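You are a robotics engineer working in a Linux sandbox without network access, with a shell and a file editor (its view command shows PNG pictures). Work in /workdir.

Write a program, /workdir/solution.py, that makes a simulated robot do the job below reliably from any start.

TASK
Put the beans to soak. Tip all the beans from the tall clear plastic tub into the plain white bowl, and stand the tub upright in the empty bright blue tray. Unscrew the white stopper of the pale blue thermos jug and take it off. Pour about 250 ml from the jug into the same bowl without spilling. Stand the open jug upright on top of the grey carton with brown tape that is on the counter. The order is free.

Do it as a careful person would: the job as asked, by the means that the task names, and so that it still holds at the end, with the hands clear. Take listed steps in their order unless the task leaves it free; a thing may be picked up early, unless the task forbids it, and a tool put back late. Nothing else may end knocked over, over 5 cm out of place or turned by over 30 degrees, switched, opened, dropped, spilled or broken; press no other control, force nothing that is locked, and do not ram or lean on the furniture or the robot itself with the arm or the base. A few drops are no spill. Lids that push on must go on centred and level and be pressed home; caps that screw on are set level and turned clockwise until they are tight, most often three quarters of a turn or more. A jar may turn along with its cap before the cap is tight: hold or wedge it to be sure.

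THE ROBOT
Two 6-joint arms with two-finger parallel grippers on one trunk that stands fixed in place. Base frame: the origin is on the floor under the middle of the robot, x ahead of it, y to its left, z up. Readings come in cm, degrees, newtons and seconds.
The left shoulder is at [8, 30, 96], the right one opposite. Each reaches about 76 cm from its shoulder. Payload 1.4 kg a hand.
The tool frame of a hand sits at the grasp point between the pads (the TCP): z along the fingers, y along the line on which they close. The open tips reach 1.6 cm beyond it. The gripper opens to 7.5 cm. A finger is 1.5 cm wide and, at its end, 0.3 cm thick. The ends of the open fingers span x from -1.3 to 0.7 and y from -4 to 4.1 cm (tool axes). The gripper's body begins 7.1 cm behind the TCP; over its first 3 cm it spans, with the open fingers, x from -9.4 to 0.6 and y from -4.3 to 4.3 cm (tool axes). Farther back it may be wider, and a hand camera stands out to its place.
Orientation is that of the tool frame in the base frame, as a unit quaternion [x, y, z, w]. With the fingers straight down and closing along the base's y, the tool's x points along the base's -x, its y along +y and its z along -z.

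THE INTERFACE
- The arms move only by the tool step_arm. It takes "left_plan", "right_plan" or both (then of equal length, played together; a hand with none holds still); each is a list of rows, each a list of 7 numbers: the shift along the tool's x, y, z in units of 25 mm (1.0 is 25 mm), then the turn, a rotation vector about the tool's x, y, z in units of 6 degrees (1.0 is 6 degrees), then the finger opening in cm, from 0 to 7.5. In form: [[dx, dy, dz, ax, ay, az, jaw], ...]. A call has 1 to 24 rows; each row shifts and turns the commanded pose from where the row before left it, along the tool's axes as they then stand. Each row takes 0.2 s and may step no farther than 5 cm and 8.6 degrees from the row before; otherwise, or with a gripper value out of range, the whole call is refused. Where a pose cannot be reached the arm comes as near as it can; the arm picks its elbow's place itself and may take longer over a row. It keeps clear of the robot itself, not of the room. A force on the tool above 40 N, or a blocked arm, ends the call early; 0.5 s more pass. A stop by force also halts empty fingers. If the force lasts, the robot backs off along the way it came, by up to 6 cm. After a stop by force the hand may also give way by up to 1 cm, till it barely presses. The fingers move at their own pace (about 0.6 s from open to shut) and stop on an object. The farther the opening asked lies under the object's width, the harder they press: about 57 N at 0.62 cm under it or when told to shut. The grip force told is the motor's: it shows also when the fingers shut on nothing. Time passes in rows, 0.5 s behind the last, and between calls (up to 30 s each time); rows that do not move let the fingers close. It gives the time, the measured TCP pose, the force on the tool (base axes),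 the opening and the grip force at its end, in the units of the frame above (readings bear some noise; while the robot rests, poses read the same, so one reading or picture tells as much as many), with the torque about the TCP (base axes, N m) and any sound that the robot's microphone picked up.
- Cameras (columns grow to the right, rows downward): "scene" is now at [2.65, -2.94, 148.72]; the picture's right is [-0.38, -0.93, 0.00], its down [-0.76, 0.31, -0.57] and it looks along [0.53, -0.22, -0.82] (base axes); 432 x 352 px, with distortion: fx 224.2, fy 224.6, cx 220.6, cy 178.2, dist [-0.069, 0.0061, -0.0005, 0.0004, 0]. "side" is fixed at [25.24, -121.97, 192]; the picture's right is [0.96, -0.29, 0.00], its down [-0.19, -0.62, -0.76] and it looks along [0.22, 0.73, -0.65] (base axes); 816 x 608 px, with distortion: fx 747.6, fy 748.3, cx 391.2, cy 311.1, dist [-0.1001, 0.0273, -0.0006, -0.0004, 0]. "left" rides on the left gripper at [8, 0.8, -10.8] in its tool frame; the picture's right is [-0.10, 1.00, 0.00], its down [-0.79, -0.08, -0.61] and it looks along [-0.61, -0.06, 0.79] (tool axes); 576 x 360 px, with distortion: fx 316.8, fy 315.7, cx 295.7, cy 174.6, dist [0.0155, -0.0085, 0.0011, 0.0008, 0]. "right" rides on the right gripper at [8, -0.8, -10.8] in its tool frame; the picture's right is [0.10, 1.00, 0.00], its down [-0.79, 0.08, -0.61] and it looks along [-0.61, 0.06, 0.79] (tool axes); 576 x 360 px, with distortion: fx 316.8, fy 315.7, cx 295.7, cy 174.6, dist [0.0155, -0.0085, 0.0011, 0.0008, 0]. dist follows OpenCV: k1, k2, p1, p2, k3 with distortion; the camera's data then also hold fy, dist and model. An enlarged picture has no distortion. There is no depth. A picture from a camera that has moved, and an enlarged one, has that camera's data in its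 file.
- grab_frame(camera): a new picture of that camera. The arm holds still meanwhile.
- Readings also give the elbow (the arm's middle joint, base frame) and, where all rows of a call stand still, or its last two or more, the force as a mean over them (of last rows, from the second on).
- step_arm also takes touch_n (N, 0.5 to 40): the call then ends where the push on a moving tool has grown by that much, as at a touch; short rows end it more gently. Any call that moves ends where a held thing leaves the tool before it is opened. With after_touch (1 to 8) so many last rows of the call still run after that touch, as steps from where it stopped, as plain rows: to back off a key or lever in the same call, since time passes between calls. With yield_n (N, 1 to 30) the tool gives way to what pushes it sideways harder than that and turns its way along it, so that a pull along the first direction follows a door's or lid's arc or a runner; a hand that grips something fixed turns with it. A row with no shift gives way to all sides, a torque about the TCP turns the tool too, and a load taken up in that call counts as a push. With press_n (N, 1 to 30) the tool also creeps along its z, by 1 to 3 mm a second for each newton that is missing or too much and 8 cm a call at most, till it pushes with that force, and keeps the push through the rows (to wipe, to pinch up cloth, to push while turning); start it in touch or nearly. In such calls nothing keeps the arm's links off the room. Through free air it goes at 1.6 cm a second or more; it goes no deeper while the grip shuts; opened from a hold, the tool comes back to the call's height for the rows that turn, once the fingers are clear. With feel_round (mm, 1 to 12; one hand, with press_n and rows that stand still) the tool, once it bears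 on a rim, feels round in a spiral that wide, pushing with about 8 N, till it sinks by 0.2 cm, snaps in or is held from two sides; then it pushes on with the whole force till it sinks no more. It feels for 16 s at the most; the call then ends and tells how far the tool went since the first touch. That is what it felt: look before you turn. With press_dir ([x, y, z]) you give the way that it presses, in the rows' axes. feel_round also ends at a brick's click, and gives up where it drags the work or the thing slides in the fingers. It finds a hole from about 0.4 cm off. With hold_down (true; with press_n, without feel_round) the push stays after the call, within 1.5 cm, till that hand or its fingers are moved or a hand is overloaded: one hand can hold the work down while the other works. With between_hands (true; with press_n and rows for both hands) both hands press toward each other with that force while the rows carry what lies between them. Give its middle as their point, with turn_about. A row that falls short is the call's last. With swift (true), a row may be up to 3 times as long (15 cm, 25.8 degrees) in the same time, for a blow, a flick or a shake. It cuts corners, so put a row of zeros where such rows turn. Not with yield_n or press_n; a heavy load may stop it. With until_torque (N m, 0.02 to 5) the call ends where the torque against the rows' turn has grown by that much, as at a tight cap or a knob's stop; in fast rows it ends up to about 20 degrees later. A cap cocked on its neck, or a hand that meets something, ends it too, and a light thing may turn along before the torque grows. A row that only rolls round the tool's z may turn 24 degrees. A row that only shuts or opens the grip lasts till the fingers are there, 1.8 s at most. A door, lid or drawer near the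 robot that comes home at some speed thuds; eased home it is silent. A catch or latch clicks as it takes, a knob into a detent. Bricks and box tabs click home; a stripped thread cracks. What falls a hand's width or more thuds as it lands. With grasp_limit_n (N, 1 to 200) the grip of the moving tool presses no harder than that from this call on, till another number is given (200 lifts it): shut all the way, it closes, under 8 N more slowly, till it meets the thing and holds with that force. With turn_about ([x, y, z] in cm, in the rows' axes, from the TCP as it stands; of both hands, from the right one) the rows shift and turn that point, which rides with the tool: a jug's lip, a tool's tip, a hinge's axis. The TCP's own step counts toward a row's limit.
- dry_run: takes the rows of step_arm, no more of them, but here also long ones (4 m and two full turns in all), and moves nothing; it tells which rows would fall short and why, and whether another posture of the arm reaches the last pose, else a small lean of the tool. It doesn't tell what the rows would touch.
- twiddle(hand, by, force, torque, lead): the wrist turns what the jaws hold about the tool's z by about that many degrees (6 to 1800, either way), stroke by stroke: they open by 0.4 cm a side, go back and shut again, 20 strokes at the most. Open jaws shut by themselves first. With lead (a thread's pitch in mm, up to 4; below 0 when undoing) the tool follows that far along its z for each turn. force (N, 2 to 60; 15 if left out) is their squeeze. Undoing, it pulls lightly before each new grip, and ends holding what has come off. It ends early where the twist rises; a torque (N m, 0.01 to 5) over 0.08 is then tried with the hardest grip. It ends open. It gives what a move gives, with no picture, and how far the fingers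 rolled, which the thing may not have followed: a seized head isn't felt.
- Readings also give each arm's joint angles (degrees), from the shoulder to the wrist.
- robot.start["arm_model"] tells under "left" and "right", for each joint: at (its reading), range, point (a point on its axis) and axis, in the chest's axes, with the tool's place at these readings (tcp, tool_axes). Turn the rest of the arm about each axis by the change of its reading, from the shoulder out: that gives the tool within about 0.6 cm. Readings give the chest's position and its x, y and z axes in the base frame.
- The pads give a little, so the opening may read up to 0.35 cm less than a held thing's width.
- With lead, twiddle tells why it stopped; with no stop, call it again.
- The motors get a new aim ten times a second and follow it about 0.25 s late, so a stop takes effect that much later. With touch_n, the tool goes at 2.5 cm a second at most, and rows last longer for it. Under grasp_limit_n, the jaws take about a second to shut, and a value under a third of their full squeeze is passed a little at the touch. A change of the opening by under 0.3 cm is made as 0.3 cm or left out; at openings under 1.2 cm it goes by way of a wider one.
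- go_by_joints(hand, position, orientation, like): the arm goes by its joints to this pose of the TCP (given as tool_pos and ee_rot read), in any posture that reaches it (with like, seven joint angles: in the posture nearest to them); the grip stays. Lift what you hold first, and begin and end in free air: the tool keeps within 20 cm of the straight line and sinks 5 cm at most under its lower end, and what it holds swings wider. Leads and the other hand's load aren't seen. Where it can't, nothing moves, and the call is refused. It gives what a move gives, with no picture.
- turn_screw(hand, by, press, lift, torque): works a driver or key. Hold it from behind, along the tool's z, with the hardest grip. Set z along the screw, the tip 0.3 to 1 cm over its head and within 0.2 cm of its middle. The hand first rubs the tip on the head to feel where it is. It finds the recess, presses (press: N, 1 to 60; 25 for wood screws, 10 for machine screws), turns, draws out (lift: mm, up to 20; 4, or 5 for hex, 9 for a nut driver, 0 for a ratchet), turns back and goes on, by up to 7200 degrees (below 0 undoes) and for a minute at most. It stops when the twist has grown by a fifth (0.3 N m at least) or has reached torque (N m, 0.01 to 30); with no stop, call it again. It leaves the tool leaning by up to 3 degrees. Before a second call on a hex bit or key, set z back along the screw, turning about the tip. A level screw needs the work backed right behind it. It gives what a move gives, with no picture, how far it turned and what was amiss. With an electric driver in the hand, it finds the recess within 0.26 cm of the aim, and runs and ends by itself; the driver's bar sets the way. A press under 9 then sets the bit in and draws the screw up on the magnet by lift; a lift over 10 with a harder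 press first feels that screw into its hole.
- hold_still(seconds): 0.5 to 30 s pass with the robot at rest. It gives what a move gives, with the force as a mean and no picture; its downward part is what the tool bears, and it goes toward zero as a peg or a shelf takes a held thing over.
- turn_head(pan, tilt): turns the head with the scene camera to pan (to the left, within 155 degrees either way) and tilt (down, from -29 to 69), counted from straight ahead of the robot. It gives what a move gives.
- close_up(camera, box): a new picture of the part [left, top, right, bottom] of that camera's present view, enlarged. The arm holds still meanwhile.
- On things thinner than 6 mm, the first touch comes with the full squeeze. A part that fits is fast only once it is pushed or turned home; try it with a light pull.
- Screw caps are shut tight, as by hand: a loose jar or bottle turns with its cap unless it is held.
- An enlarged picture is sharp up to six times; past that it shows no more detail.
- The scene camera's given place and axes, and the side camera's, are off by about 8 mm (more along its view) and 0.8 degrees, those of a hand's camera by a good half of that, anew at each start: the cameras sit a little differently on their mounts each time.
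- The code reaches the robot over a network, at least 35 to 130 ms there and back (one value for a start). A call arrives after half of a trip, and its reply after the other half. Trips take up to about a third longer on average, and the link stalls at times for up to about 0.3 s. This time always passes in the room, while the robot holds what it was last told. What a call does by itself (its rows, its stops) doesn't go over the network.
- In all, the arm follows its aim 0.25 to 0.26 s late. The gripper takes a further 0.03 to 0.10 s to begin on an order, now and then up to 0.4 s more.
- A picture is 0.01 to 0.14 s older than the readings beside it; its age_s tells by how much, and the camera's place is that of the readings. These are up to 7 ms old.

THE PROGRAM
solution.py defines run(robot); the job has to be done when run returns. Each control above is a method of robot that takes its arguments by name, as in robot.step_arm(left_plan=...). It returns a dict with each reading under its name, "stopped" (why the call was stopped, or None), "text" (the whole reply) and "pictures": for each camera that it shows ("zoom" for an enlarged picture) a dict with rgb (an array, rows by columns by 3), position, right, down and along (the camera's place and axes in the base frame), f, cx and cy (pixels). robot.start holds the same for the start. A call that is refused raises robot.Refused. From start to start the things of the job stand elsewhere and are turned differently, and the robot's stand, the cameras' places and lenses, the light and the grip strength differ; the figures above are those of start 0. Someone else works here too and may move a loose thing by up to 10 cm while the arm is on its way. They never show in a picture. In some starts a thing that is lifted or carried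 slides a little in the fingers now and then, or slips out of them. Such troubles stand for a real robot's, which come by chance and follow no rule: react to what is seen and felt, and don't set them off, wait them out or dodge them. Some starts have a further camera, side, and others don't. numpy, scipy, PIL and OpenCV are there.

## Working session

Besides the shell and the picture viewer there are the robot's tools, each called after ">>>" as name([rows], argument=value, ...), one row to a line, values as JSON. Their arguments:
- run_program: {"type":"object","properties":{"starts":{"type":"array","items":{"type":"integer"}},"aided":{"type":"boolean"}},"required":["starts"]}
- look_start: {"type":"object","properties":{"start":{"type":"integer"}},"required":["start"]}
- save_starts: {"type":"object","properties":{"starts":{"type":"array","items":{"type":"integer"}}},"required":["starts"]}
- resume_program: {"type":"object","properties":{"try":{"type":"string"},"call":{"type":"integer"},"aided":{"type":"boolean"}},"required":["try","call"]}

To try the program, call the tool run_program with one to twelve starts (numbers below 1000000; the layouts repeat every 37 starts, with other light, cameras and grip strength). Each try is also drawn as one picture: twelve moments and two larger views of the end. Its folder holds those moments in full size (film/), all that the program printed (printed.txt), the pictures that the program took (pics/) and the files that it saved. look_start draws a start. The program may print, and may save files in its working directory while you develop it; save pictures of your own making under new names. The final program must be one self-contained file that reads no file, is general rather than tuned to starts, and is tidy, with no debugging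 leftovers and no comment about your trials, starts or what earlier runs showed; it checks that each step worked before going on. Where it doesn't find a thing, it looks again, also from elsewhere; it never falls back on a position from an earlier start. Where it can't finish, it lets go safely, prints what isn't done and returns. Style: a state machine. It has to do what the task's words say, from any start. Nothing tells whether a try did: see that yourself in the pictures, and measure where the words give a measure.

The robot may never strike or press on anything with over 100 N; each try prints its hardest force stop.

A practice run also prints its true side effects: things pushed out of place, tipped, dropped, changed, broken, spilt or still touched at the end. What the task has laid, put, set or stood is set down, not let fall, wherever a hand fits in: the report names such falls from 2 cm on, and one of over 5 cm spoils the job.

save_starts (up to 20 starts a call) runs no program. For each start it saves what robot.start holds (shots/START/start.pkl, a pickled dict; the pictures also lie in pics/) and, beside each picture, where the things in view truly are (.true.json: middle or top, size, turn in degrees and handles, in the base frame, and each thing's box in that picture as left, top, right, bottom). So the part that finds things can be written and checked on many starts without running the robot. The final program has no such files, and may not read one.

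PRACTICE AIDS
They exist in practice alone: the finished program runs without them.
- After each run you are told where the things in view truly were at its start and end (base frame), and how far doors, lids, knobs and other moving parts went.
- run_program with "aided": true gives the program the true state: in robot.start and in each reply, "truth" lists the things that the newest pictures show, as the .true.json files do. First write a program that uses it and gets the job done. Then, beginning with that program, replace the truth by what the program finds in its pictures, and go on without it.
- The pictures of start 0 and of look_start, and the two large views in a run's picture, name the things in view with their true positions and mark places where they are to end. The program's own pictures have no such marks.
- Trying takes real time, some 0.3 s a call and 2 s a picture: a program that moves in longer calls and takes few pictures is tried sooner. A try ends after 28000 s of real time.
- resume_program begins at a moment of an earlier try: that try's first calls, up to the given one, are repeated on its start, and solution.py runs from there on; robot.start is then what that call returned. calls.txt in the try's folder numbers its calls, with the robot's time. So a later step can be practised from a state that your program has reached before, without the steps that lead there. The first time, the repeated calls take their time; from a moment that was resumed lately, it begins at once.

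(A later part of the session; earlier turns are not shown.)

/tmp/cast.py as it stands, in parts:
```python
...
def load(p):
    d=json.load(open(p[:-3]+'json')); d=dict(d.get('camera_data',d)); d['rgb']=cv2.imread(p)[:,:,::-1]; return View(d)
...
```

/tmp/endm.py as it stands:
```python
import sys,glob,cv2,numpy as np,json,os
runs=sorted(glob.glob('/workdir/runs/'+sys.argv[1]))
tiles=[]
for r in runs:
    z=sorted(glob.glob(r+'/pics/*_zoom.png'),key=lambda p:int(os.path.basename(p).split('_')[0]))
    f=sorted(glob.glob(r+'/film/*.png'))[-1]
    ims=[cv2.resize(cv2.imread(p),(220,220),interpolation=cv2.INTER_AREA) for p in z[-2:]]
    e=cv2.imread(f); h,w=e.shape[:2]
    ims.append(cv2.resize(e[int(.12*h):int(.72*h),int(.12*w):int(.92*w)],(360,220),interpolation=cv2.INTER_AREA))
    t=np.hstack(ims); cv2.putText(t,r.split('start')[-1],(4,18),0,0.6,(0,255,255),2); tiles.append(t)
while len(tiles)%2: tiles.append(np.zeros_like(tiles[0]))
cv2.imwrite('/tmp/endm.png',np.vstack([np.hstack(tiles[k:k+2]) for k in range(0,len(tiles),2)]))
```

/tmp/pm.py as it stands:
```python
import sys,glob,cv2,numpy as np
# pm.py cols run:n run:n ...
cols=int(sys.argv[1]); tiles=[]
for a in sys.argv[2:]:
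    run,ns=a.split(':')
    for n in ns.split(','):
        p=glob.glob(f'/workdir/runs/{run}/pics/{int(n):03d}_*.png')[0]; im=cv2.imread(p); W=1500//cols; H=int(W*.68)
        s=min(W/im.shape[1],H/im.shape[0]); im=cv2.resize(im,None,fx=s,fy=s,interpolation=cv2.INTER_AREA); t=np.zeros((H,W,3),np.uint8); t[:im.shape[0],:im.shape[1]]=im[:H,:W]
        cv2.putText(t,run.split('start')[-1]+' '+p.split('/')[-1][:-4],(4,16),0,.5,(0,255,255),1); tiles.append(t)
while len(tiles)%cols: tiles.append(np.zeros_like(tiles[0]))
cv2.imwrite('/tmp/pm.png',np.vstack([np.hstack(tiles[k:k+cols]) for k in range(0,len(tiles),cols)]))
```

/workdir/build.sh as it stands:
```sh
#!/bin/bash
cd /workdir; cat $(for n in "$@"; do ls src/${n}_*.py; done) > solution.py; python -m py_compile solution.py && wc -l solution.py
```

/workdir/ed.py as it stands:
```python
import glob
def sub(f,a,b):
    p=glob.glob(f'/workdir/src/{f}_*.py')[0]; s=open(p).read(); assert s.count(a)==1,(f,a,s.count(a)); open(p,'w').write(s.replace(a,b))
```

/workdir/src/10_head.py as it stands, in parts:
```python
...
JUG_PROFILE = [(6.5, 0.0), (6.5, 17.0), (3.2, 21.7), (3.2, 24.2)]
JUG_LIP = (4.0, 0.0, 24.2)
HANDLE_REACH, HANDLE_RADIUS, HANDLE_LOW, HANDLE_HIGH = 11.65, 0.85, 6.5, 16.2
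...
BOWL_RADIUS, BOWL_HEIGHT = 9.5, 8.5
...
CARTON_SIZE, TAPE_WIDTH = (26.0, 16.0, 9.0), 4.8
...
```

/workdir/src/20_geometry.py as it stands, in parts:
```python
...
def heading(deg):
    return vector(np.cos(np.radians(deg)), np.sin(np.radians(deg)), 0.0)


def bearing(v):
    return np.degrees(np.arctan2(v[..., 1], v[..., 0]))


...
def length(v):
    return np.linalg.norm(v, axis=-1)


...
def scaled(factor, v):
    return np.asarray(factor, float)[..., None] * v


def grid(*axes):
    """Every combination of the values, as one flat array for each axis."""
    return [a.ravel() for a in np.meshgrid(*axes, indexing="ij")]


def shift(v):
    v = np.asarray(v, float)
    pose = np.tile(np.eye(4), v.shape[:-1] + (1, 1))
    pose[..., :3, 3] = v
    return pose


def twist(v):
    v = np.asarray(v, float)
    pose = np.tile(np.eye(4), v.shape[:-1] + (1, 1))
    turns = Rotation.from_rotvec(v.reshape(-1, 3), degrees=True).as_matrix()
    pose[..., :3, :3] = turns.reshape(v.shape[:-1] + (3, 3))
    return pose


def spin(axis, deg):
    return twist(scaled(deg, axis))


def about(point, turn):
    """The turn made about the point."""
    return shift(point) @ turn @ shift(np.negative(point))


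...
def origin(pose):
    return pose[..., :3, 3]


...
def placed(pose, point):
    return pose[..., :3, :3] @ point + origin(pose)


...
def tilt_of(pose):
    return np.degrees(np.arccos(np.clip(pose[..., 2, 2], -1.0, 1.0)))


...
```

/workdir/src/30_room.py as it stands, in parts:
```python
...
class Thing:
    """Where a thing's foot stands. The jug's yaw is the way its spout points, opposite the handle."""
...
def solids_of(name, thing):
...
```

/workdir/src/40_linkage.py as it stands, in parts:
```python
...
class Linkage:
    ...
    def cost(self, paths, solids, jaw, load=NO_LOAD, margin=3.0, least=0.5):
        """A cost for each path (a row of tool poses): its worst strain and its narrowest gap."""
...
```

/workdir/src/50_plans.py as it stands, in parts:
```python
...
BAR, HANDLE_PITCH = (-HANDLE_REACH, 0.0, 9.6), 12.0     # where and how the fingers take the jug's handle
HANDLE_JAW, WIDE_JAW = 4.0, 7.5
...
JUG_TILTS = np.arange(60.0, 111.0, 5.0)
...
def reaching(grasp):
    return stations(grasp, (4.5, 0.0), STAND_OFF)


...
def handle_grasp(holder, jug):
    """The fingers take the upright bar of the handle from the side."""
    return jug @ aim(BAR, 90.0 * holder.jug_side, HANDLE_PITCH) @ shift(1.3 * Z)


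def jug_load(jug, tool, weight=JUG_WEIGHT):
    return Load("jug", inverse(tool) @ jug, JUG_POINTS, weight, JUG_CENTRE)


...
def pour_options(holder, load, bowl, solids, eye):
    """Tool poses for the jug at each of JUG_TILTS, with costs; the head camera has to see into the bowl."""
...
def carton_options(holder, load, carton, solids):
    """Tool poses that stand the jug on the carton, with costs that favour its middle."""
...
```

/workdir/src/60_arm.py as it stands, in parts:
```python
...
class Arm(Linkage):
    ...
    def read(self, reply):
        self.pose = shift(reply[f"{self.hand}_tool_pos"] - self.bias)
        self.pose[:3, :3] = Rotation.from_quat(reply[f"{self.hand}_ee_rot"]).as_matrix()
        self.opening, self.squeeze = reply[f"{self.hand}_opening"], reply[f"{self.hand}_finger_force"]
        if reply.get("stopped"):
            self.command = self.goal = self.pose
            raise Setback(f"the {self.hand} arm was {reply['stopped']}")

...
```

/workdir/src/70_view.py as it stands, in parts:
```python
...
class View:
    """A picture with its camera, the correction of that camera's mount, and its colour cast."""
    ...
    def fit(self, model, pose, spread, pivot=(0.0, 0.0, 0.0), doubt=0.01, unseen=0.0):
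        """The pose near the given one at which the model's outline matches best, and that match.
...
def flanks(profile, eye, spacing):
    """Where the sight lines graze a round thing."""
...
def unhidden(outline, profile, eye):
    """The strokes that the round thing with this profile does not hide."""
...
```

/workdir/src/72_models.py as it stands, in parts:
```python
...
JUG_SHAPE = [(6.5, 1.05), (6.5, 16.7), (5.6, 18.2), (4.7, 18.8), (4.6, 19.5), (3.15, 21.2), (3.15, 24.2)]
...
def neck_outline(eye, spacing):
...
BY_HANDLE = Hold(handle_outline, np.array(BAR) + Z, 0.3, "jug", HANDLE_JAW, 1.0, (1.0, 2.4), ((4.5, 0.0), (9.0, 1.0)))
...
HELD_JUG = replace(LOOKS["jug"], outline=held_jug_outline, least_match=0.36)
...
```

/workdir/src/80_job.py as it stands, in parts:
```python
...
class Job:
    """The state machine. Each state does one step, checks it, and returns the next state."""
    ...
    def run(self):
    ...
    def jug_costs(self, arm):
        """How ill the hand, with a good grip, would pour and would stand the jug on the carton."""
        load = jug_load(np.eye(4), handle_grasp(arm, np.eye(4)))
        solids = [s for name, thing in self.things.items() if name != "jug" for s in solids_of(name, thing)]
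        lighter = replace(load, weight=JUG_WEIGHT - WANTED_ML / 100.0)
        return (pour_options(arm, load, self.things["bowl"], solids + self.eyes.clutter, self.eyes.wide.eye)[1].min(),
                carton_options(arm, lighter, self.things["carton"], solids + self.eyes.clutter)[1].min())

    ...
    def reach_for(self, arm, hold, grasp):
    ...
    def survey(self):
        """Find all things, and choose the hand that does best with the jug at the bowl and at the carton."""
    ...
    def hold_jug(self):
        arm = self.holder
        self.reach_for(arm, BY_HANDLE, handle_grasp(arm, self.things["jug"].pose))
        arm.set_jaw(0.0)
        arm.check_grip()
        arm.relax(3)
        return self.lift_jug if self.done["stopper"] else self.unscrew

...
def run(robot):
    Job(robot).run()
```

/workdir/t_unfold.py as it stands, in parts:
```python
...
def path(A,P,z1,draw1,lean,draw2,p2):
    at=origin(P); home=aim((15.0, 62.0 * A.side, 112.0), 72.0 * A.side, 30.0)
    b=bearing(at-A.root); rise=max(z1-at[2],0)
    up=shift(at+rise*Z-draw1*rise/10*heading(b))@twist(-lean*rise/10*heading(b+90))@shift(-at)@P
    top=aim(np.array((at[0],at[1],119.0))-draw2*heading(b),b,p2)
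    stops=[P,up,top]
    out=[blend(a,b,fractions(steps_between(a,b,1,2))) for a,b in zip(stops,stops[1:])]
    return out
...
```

```bash
cd /workdir; cat > /tmp/rp.py <<'E'
import sys,glob,json,pickle,cv2,numpy as np
sys.path.insert(0,'/workdir'); from layouts import lay
np.set_printoptions(precision=2,suppress=True,linewidth=200)
exec(compile(''.join(open(f).read() for n in (10,20,30,40,50,60,70,72,74,80) for f in glob.glob(f'/workdir/src/{n}_*.py')),'all','exec'))
def picd(p):
    d=json.load(open(p[:-3]+'json')); d=dict(d.get('camera_data',d)); d['rgb']=cv2.imread(p)[:,:,::-1]; return d
class Rob:
    class Refused(Exception): pass
    def __init__(s,run):
        n=int(run.split('start')[1]); s.start=dict(lay(n%37)[0]); P=sorted(glob.glob(f'/workdir/runs/{run}/pics/*.png'))
        s.start['pictures']={p.split('_')[-1][:-4]:picd(p) for p in P if '/000_' in p}; s.P=[p for p in P if '/000_' not in p]
    def nxt(s,kind):
        while not s.P[0].endswith(kind+'.png'): s.P.pop(0)
        return dict(pictures={kind:picd(s.P.pop(0))})
    def grab_frame(s,camera): return s.nxt(camera)
    def close_up(s,camera,box): return s.nxt('zoom')
    def turn_head(s,**k): pass
def surveyed(run):
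    import os; f=f'/tmp/sv_{run}.pkl'; j=Job(Rob(run))
    for a in j.arms: a.pose=a.goal=a.command=a.home
    if os.path.exists(f):
        th,j.eyes.clutter,fp,eye=pickle.load(open(f,'rb')); j.things={n:Thing(*t) for n,t in th.items()}
        v=View.__new__(View); v.__dict__.update(fp[0]); j.eyes.floor_plan=(v,fp[1]); j.eyes.wide=v
    else:
        j.survey(); v,m=j.eyes.floor_plan; v.fields={}
        pickle.dump(({n:(t.at,t.yaw) for n,t in j.things.items()},j.eyes.clutter,(v.__dict__,m),0),open(f,'wb'))
    return j
if __name__=='__main__':
    j=surveyed(sys.argv[1]); print(j.things); print([np.round(c,1) for c in j.eyes.clutter]); print([(a.hand,j.jug_costs(a),a.parked) for a in j.arms])
E
python /tmp/rp.py 046_start258; grep -n "jug_side\|def parked" -A1 src/60_arm.py | cut -c1-130; grep -n "^def pouring" -A22 src/50_plans.py | cut -d- -f2-; grep -n "def strain" -A16 src/*.py | cut -d- -f3-;  grep -n "    def cost" -A14 src/*.py | cut -d- -f3-
```

```text
{'jug': Thing(at=array([40.58, 22.38, 85.  ]), yaw=-133.29667048297037), 'bowl': Thing(at=array([ 49.41, -27.45,  85.  ]), yaw=150.66629947335517), 'tray': Thing(at=array([ 80.  , -18.47,  85.  ]), yaw=0.12339009343541416), 'carton': Thing(at=array([70.25, 14.83, 85.  ]), yaw=159.14419565375576), 'tub': Thing(at=array([ 42.07, -49.75,  85.  ]), yaw=126.1645288394821)}
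[array([ 41.8, -87.9,  85. , 107. ,   3.5,   5.5,   0. ,  -1.2]), array([ 43.9, -81.3,  85. , 107. ,   3.5,   5.5,   0. ,  -1.1]), array([ 49. , -80.8,  85. , 107. ,   3.5,   5.5,   0. ,  -1. ]), array([ 54.7, -80.9,  85. , 107. ,   3.5,   5.5,   0. ,  -1. ]), array([ 60.6, -80.5,  85. , 107. ,   3.5,   5.5,   0. ,  -0.9]), array([ 67.1, -80.5,  85. , 107. ,   3.5,   5.5,   0. ,  -0.9]), array([ 73.8, -80.1,  85. , 107. ,   3.5,   5.5,   0. ,  -0.8]), array([ 82. , -80.5,  85. , 107. ,   3.5,   5.5,   0. ,  -0.8]), array([ 89. , -79. ,  85. , 107. ,   3.5,   5.5,   0. ,  -0.7]), array([ 94.5, -75.7,  85. , 107. ,   3.5,   5.5,   0. ,  -0.7]), array([ 73.1, -52.6,  85. , 107. ,   3.5,   5.5,   0. ,  -0.6]), array([ 74.8, -48.3,  85. , 107. ,   3.5,   5.5,   0. ,  -0.6]), array([ 78. , -45. ,  85. , 107. ,   3.5,   5.5,   0. ,  -0.5]), array([ 96.6,  65.6,  85. , 107. ,   3.5,   5.5,   0. ,   0.6])]
[('left', (np.float64(1.5773671927819868), np.float64(0.04591836734693877)), np.True_), ('right', (np.float64(0.3403037493375848), np.float64(inf)), np.True_)]
52:    def parked(self):
53-        return length(origin(self.goal) - origin(self.home)) < 1.0
126:def pouring(arm, load, lip, spot, yaw, tilts, rolls, solids, jaw, margin):
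    """Paths that tilt the held vessel towards each yaw with its lip over the spot, as low as is safe."""
    vessel = shift(spot[:, None]) @ spin(Z, yaw[:, None]) @ spin(Y, tilts) @ shift(np.negative(lip)) @ spin(Z, rolls)
    tools = load.tool_at(vessel)
    hopeful = np.isfinite(arm.strain(tools[:, tools.shape[1] // 2]))
    for _ in range(5):
        tools[hopeful, :, 2, 3] += np.maximum(margin - arm.clearance(tools[hopeful], solids, jaw, load), 0.0)
    return tools


def pour_options(holder, load, bowl, solids, eye):
    """Tool poses for the jug at each of JUG_TILTS, with costs; the head camera has to see into the bowl."""
    yaws = holder.jug_side * np.arange(-180.0, -19.0, 5.0)
    spots = bowl.at + (BOWL_HEIGHT + 4.0) * Z - 2.5 * heading(yaws)
    tools = pouring(holder, load, JUG_LIP, spots, yaws, JUG_TILTS, 0.0, solids + FURNITURE, 2.0, 3.0)
    hidden = shortfall(abs(wrap(yaws + 180.0 - bearing(eye - bowl.at))), 100.0)
    fall = carried(tools @ load.pose, np.array([JUG_LIP]))[:, JUG_TILTS >= 70.0, 0, 2].mean(-1) - spots[:, 2]
    short = np.isinf(holder.strain(tools, load)).sum(-1)
    return tools, holder.cost(tools[:, JUG_TILTS <= 95.0], solids, 2.0, load) + 6.0 * hidden + fall / 5.0 + short


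def carton_options(holder, load, carton, solids):
    """Tool poses that stand the jug on the carton, with costs that favour its middle."""
src/40_linkage.py:86:    def strain(self, tools, load=NO_LOAD):
        """A cost for each pose: zero in comfort, 1 at a joint's limit, infinite beyond."""
        q = self.solve(tools)
        sag = self.sag(q, load) * load.weight if load.weight else np.zeros(6)
        slack = np.minimum(np.minimum(q, q + sag) - JOINT_LOW, JOINT_HIGH - np.maximum(q, q + sag)).min(-1)
        spare_reach = (UPPER_ARM + FOREARM) * (1.0 - np.cos(np.radians(q[..., 2] - FOREARM_BEND) / 2))
        strain = np.maximum(shortfall(slack, 18.0), shortfall(spare_reach, 3.0))
        return np.where((slack > 0) & (spare_reach > 0.4), strain, np.inf)

    def cost(self, paths, solids, jaw, load=NO_LOAD, margin=3.0, least=0.5):
        """A cost for each path (a row of tool poses): its worst strain and its narrowest gap."""
        cost = self.strain(paths, load).max(-1)
        fit = np.isfinite(cost)
        if fit.any():
            room = self.clearance(paths[fit], solids, jaw, load).min(-1)
            cost[fit] += np.where(room > least, 2.0 * shortfall(room, margin), np.inf)
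        return cost
src/40_linkage.py:95:    def cost(self, paths, solids, jaw, load=NO_LOAD, margin=3.0, least=0.5):
        """A cost for each path (a row of tool poses): its worst strain and its narrowest gap."""
        cost = self.strain(paths, load).max(-1)
        fit = np.isfinite(cost)
        if fit.any():
            room = self.clearance(paths[fit], solids, jaw, load).min(-1)
            cost[fit] += np.where(room > least, 2.0 * shortfall(room, margin), np.inf)
        return cost

    def sweep(self, a, b, n):
        """Poses from a to b that swing round the arm's root."""
        turns = [bearing(origin(pose) - self.root) for pose in (a, b)]
        flat = [spin(Z, -turn) @ shift(-self.root) @ pose for turn, pose in zip(turns, (a, b))]
        t = fractions(n)
        return shift(self.root) @ spin(Z, scaled(turns[0], 1 - t) + scaled(turns[1], t)) @ blend(*flat, t)
```

```bash
cd /workdir; cat > /tmp/sv.py <<'E'
from rp import *
from multiprocessing import Pool
import os
runs={}
for r in sorted(glob.glob('/workdir/runs/039_*')+glob.glob('/workdir/runs/04[0256]_*')):
    runs[int(r.split('start')[1])%37]=os.path.basename(r)
RUNS=[runs[k] for k in sorted(runs)]+['040_start221']
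def job(run):
    try:
        j=surveyed(run); return run,[np.array(j.jug_costs(a)) for a in j.arms],j.things['bowl'].at[:2],j.things['carton'].at[:2]
    except Exception as e: return run,repr(e)
if __name__=='__main__':
  with Pool(2) as P:
    for r in P.imap(job,RUNS): print(int(r[0].split('start')[1])%37,*r[1:],flush=True)
E
cd /tmp; time OMP_NUM_THREADS=1 python sv.py | sed 's/array//g'
```

```text
0 [([inf,  0.]), ([0.32, 0.02])] [ 48.15 -33.22] [66.55  8.21]
1 [([1.01, 0.  ]), ([0.32, 1.5 ])] [ 49.33 -25.48] [73.39  7.92]
2 [([0.32, 0.  ]), ([0.32,  inf])] [ 41.84 -27.36] [71.95 14.86]
3 [([0.32, 0.  ]), ([0.32,  inf])] [ 44.34 -25.72] [68.49 21.64]
4 [([0.32, 0.  ]), ([0.32,  inf])] [ 44.69 -18.57] [71.5  12.96]
5 [([0.35, 0.  ]), ([0.32,  inf])] [ 50.28 -13.73] [68.27 22.96]
6 [([0.32, 1.41]), ([0.34,  inf])] [ 42.69 -11.33] [84.71 17.8 ]
8 [([inf, inf]), ([0.32, 0.18])] [ 46.83 -31.68] [ 77.83 -12.53]
9 [([0.58, 0.  ]), ([0.33,  inf])] [ 49.82 -13.98] [70.28 17.63]
10 [([0.52, 0.05]), ([0.32,  inf])] [ 47.02 -13.83] [73.54 12.89]
11 [([0.54, 0.  ]), ([1.29,  inf])] [ 55.   -13.41] [70.7  24.37]
12 [([0.32, 0.  ]), ([0.32, 1.28])] [ 40.11 -26.85] [72.31  5.38]
13 [([0.94, 0.37]), ([0.32,  inf])] [ 50.44 -24.6 ] [75.57  6.  ]
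14 [([0.32, 0.  ]), ([0.32,  inf])] [42.31 -7.48] [70.26 38.23]
15 [([0.51, 0.  ]), ([0.7, inf])] [48.41 -6.95] [69.51 25.26]
16 [([0.32, 0.69]), ([0.32,  inf])] [ 46.49 -15.46] [83.09 22.76]
17 [([1.48, 0.43]), ([0.63,  inf])] [ 51.7  -24.92] [79.04  9.98]
18 [([0.32, 0.  ]), ([0.32,  inf])] [42.83 -8.56] [68.34 27.44]
19 [([0.69, 0.  ]), ([0.32,  inf])] [ 55.69 -11.84] [72.74 19.53]
20 [([0.32, 0.05]), ([0.32,  inf])] [45.83  1.24] [74.94 32.43]
21 [([0.32, 0.  ]), ([1.02,  inf])] [49.55 11.46] [70.36 53.  ]
22 [([0.37, 0.  ]), ([0.32,  inf])] [ 41.98 -20.7 ] [69.15 19.22]
23 [([0.54, 0.  ]), ([0.32,  inf])] [ 52.31 -16.95] [70.45 26.07]
24 [([0.32, 0.05]), ([0.43,  inf])] [46.59  0.91] [76.88 32.05]
25 [([0.33, 0.  ]), ([0.32,  inf])] [ 52.4  -17.87] [74.24 21.15]
26 [([0.32, 0.  ]), ([0.32,  inf])] [48.83 -5.23] [75.51 22.88]
27 [([0.32, 0.05]), ([0.32, 1.91])] [ 40.93 -22.72] [74.86 10.54]
28 [([0.32, 0.05]), ([0.32,  inf])] [42.68 -3.58] [77.68 19.95]
29 [([0.37, 0.41]), ([0.32,  inf])] [ 47.61 -14.27] [79.76 13.12]
30 [([0.32, 0.  ]), ([0.35,  inf])] [ 46.74 -14.3 ] [70.63 25.5 ]
31 [([0.32, 0.35]), ([0.32,  inf])] [ 47.94 -11.22] [79.2 31.3]
32 [([inf,  0.]), ([0.76, 0.38])] [ 55.08 -35.78] [68.97  9.15]
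33 [([0.32, 0.05]), ([0.32,  inf])] [ 43.86 -18.56] [70.96 29.19]
34 [([inf,  0.]), ([0.42, 1.28])] [ 52.61 -31.38] [70.97 10.89]
35 [([0.32, 0.53]), ([0.96,  inf])] [46.45 -5.68] [82.77 30.4 ]
36 [([1.58, 0.05]), ([0.34,  inf])] [ 49.41 -27.45] [70.25 14.83]
36 [([2.74, 0.05]), ([0.41, 1.97])] [ 49.58 -28.03] [70.28 14.29]
real	2m32.086s
user	4m45.363s
sys	0m7.944s
```

```bash
cd /workdir; cat > /tmp/mg.py <<'E'
from sv import *
import sys
def grips(arm,n=24):
    rs=np.random.default_rng(1)
    for _ in range(n):
        d=shift(rs.normal(0,.6,3))@about(BAR,twist(rs.normal(0,1,3)*(3,4,6)))
        yield jug_load(d,handle_grasp(arm,np.eye(4)))
def job2(a):
    run,hand=a; j=surveyed(run); arm=j.arms[hand]
    solids=[s for name,t in j.things.items() if name!='jug' for s in solids_of(name,t)]+j.eyes.clutter
    c=np.array([(pour_options(arm,l,j.things['bowl'],solids,j.eyes.wide.eye)[1].min(),carton_options(arm,replace(l,weight=10.5),j.things['carton'],solids)[1].min()) for l in grips(arm)])
    return int(run.split('start')[1])%37,arm.hand,np.array(j.jug_costs(arm)),'inf',np.isinf(c).mean(0),'median',np.median(c,0)
R={int(r.split('start')[1])%37:r for r in RUNS[:-1]}
J=[(R[36],0),('040_start221',0),(R[17],0),(R[1],0),(R[13],0),(R[19],0),(R[6],0),(R[16],0),(R[35],0),(R[34],1),(R[32],1),(R[8],1),(R[0],1)]
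with Pool(2) as P:
    for r in P.imap(job2,J): print(*r,flush=True)
E
cd /tmp; time OMP_NUM_THREADS=1 python mg.py; python pm.py 3 046_start258:243,252,274; grep -n "def swinging_up" -B0 /workdir/src/50_plans.py >/dev/null
```

```text
36 left [1.58 0.05] inf [0.17 0.  ] median [1.82 0.06]
36 left [2.74 0.05] inf [0.25 0.  ] median [2.81 0.06]
17 left [1.48 0.43] inf [0.04 0.  ] median [1.57 0.5 ]
1 left [1.01 0.  ] inf [0.04 0.  ] median [1.13 0.01]
13 left [0.94 0.37] inf [0.04 0.  ] median [1.47 0.53]
19 left [0.69 0.  ] inf [0. 0.] median [0.69 0.  ]
6 left [0.32 1.41] inf [0.  0.5] median [0.32  inf]
16 left [0.32 0.69] inf [0. 0.] median [0.32 0.79]
35 left [0.32 0.53] inf [0. 0.] median [0.32 0.66]
34 right [0.42 1.28] inf [0.   0.08] median [0.34 1.22]
32 right [0.76 0.38] inf [0. 0.] median [0.73 0.35]
8 right [0.32 0.18] inf [0. 0.] median [0.32 0.18]
0 right [0.32 0.02] inf [0. 0.] median [0.32 0.02]
real	0m10.217s
user	0m18.587s
sys	0m0.159s
```

```bash
cd /workdir; python - <<'E'
from ed import sub
sub(50,'''    """Tool poses for the jug at each of JUG_TILTS, with costs; the head camera has to see into the bowl."""
    yaws = holder.jug_side * np.arange(-180.0, -19.0, 5.0)
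    spots = bowl.at + (BOWL_HEIGHT + 4.0) * Z - 2.5 * heading(yaws)
''','''    """Tool poses for the jug at each of JUG_TILTS, with costs; the head camera has to see into the bowl.

    Where the bowl is far off, the jug may pour a little nearer than its middle.
    """
    yaws, nearer = grid(holder.jug_side * np.arange(-180.0, -19.0, 5.0), [0.0, 1.5, 3.0])
    asides = 2.5 * heading(yaws) + scaled(nearer, heading(bearing(bowl.at - holder.root)))
    spots = bowl.at + (BOWL_HEIGHT + 4.0) * Z - asides
''')
sub(50,'''    return tools, holder.cost(tools[:, JUG_TILTS <= 95.0], solids, 2.0, load) + 6.0 * hidden + fall / 5.0 + short
''','''    costs = holder.cost(tools[:, JUG_TILTS <= 95.0], solids, 2.0, load) + 6.0 * hidden + fall / 5.0 + short
    return tools, costs + nearer / 5.0 + np.maximum(length(asides) - 3.5, 0.0)
''')
sub(50,'''    u, v, swing = grid(np.arange(-6.0, 6.1, 1.5), [-1.0, 0.0, 1.0], np.arange(-130.0, -29.0, 10.0))
''','''    u, v, swing = grid(np.arange(-7.5, 7.6, 1.5), np.arange(-2.0, 2.1), np.arange(-130.0, -29.0, 10.0))
    overhang = JUG_PROFILE[0][0] + np.maximum(abs(u) - CARTON_SIZE[0] / 2, abs(v) - CARTON_SIZE[1] / 2)
''')
sub(50,'''                   + (u / 7.0) ** 2 + (v / 1.5) ** 2)''','''                   + (u / 7.0) ** 2 + (v / 1.5) ** 2 + 1.5 * np.maximum(overhang, 0.0))''')
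sub(80,'''    def hold_jug(self):
        arm = self.holder
        self.reach_for(arm, BY_HANDLE, handle_grasp(arm, self.things["jug"].pose))
''','''    def hold_jug(self):
        """Take the jug by its handle. An open jug that the holder does not get at is left to the other hand."""
        grasps = {arm: handle_grasp(arm, self.things["jug"].pose) for arm in self.arms}
        costs = {arm: arm.cost(reaching(grasp[None]), self.solids(arm, "jug"), HANDLE_JAW)[0]
                 for arm, grasp in grasps.items()}
        if self.done["stopper"] and np.isinf(costs[self.holder]) and np.isfinite(costs[self.turner]):
            self.holder, self.turner = self.turner, self.holder
        arm = self.holder
        self.reach_for(arm, BY_HANDLE, grasps[arm])
''')
sub(10,'''HANDLE_REACH, HANDLE_RADIUS, HANDLE_LOW, HANDLE_HIGH = 11.65, 0.85, 6.5, 16.2''','''HANDLE_REACH, HANDLE_RADIUS = 11.65, 0.85''')
E
grep -n "HANDLE_LOW\|HANDLE_HIGH" src/* ; cd /tmp; time OMP_NUM_THREADS=1 python mg.py
```

```text
36 left [0.75 0.05] inf [0. 0.] median [1.38 0.06]
36 left [0.81 0.05] inf [0. 0.] median [1.67 0.06]
17 left [0.99 0.43] inf [0. 0.] median [1.46 0.5 ]
1 left [1.01 0.  ] inf [0. 0.] median [0.98 0.01]
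13 left [0.84 0.37] inf [0. 0.] median [1.19 0.53]
19 left [0.69 0.  ] inf [0. 0.] median [0.69 0.  ]
6 left [0.32 1.41] inf [0.   0.08] median [0.32 2.44]
16 left [0.32 0.69] inf [0. 0.] median [0.32 0.79]
35 left [0.32 0.53] inf [0. 0.] median [0.32 0.66]
34 right [0.42 1.28] inf [0. 0.] median [0.34 1.22]
32 right [0.76 0.38] inf [0. 0.] median [0.73 0.35]
8 right [0.32 0.18] inf [0. 0.] median [0.32 0.18]
0 right [0.32 0.02] inf [0. 0.] median [0.32 0.02]
real	0m23.554s
user	0m43.107s
sys	0m0.359s
```

View /tmp/pm.png

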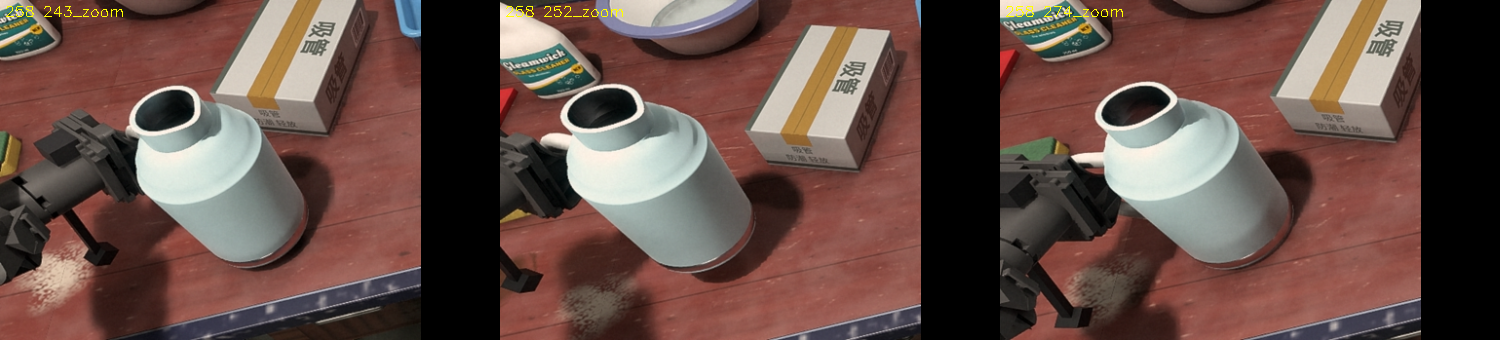

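```bash
cd /tmp; cat > sv2.py <<'E'
from sv import *
if __name__=='__main__':
  with Pool(2) as P:
    for r in P.imap(job,RUNS):
        (lp,lc),(rp_,rc)=r[1]; l,rr=lp+min(lc,1.5),rp_+min(rc,1.5); n=int(r[0].split('start')[1])%37
        if lp>.7 or l>rr-.3 : print(n,r[1][0],r[1][1],'left' if l<rr+.3 else 'right')
E
OMP_NUM_THREADS=1 python sv2.py; cd /workdir; ls runs/046_start254/pics | grep png | awk -F_ '$1>=300 && $1<=420' | tr '\n' ' ' | sed 's/.png//g'; grep -n hold_still runs/046_start254/calls.txt | awk '$2>380' | head -12 | tr '\n' ';'
```

```text
0 [4.52 0.  ] [0.32 0.02] right
1 [1.01 0.  ] [0.32 1.5 ] left
6 [0.32 1.41] [0.34  inf] left
8 [2.6 inf] [0.32 0.18] right
13 [0.84 0.37] [0.32 4.09] left
17 [0.99 0.43] [0.63  inf] left
32 [inf  0.] [0.76 0.38] right
34 [inf  0.] [0.42 1.28] right
36 [0.75 0.05] [0.34 3.62] left
36 [0.81 0.05] [0.41 1.97] left
303_left 306_left 331_zoom 332_zoom 333_scene 334_zoom 335_zoom 336_zoom 337_zoom 344_zoom 345_zoom 346_scene 347_zoom 348_zoom 349_zoom 372_zoom 373_zoom 374_zoom 375_zoom 376_zoom 378_zoom 380_zoom 382_zoom 383_zoom 391_zoom 392_zoom 393_zoom 401_zoom 402_zoom 403_zoom 404_zoom 406_zoom 408_zoom 410_zoom 411_zoom 412_zoom 414_zoom 416_zoom 418_zoom 420_zoom 353:353 384.8 s hold_still;354:354 385.8 s hold_still;417:417 429.9 s hold_still;
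```

```bash
cd /workdir; python /tmp/pm.py 5 046_start254:373,382,383,391,411; ./build.sh 10 20 30 40 50 60 70 72 74 80 95 96; (for n in 36 6 34; do timeout 200 python fake.py $n 2>&1 | tail -2 | cut -c1-200; done) & (for n in 0 17 13; do timeout 200 python fake.py $n 2>&1 | tail -2 | cut -c1-200; done); wait
cat > /tmp/hj.py <<'E'
from rp import *
j=surveyed('046_start258'); j.things['jug']=Thing(np.array([45.8,31.8,85.]),-97.); j.things['stopper']=Thing(np.array([42.,-2.,85.]),0.)
j.holder,j.turner=j.arms[::-1]; j.done['stopper']=True
def rf(arm,hold,grasp): print(arm.hand,origin(grasp)); raise SystemExit
j.reach_for=rf; j.hold_jug()
E
cd /tmp; python hj.py
```

```text
2116 solution.py
The bowl holds 224 ml.
0 right sim 455 calls 407 cpu 9 3
The bowl holds 224 ml.
36 left sim 346 calls 293 cpu 10 1
The bowl holds 224 ml.
17 left sim 439 calls 393 cpu 10 3
The bowl holds 224 ml.
6 left sim 398 calls 350 cpu 9 2
The bowl holds 224 ml.
13 left sim 386 calls 337 cpu 9 2
The bowl holds 224 ml.
34 right sim 395 calls 349 cpu 9 2
left [48.48 43.21 94.33]
```

View /tmp/pm.png

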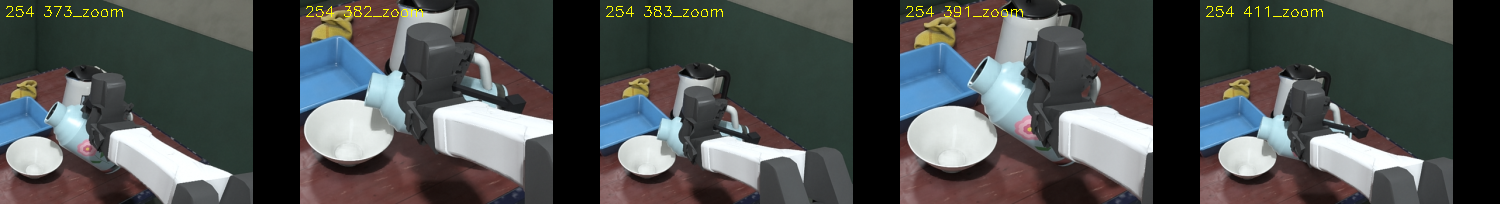

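```bash
cd /tmp; cat > nk.py <<'E'
from rp import *
from multiprocessing import Pool
def head_outline(eye):
    parts=[neck_outline(eye,0.4),flanks(JUG_SHAPE[1:-1],eye,0.5)]
    return unhidden(np.concatenate(parts),JUG_SHAPE,eye)
def job(a):
    run,n=a; j=surveyed(run); v=View(picd(glob.glob(f'/workdir/runs/{run}/pics/{n}_*.png')[0])); arm=j.arms[1]; b=j.things['bowl']
    load=jug_load(np.eye(4),handle_grasp(arm,np.eye(4))); solids=[s for k,t in j.things.items() if k!='jug' for s in solids_of(k,t)]+j.eyes.clutter
    p,c=pour_options(arm,load,b,solids,j.eyes.wide.eye); g=p[np.argmin(c)][4]@load.pose; lip=np.array(JUG_LIP)
    G=[about(placed(g,lip),spin(Z,t))@g for t in (-20,-10,0,10,20)]
    f,m=max((v.fit(held_jug_outline,q,(3,3,3,10,10,6),HELD_JUG.middle) for q in G),key=lambda x:x[1])
    top=lambda q:round(float(v.fit(head_outline,q,(2,2,2,5,5,5),21*Z)[1]),2)
    neg=[top(about(placed(f,BAR),spin(f[:3,k],t))@f) for k,t in ((1,25),(1,-25),(2,35),(2,-35),(1,50),(1,-50))]
    return run,n,round(m,2),round(float(tilt_of(f))),'top',top(f),top(f@shift((1,1,-1))),'neg',neg
with Pool(2) as P:
    for r in P.imap(job,[('046_start254',382),('046_start254',410),('046_start254',391),('046_start254',372)]): print(*r,flush=True)
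E
cat > /tmp/x.py <<'E'
import re
s=open('/tmp/rp.py').read()
E
OMP_NUM_THREADS=1 python nk.py
```

```text
046_start254 382 0.35 83 top 0.46 0.47 neg [0.37, 0.22, 0.3, 0.3, 0.3, 0.3]
046_start254 410 0.41 84 top 0.48 0.48 neg [0.21, 0.23, 0.35, 0.37, 0.27, 0.26]
046_start254 391 0.42 68 top 0.44 0.44 neg [0.27, 0.32, 0.34, 0.28, 0.36, 0.24]
046_start254 372 0.46 69 top 0.52 0.52 neg [0.24, 0.27, 0.41, 0.29, 0.35, 0.19]
```

```bash
cd /workdir; python - <<'E'
from ed import sub
sub(74,'''                if score - 0.12 > match:''','''                if score - 0.12 > max(match, 0.36):''')
sub(72,'''outline=held_jug_outline, least_match=0.36)''','''outline=held_jug_outline, least_match=0.31)        # the arm may hide much of it''')
E
cp -r src old/v37; ./build.sh 10 20 30 40 50 60 70 72 74 80; python -c "import solution"; awk 'length>120' solution.py; python /tmp/endm.py '046_*'
```

```text
1991 solution.py
```

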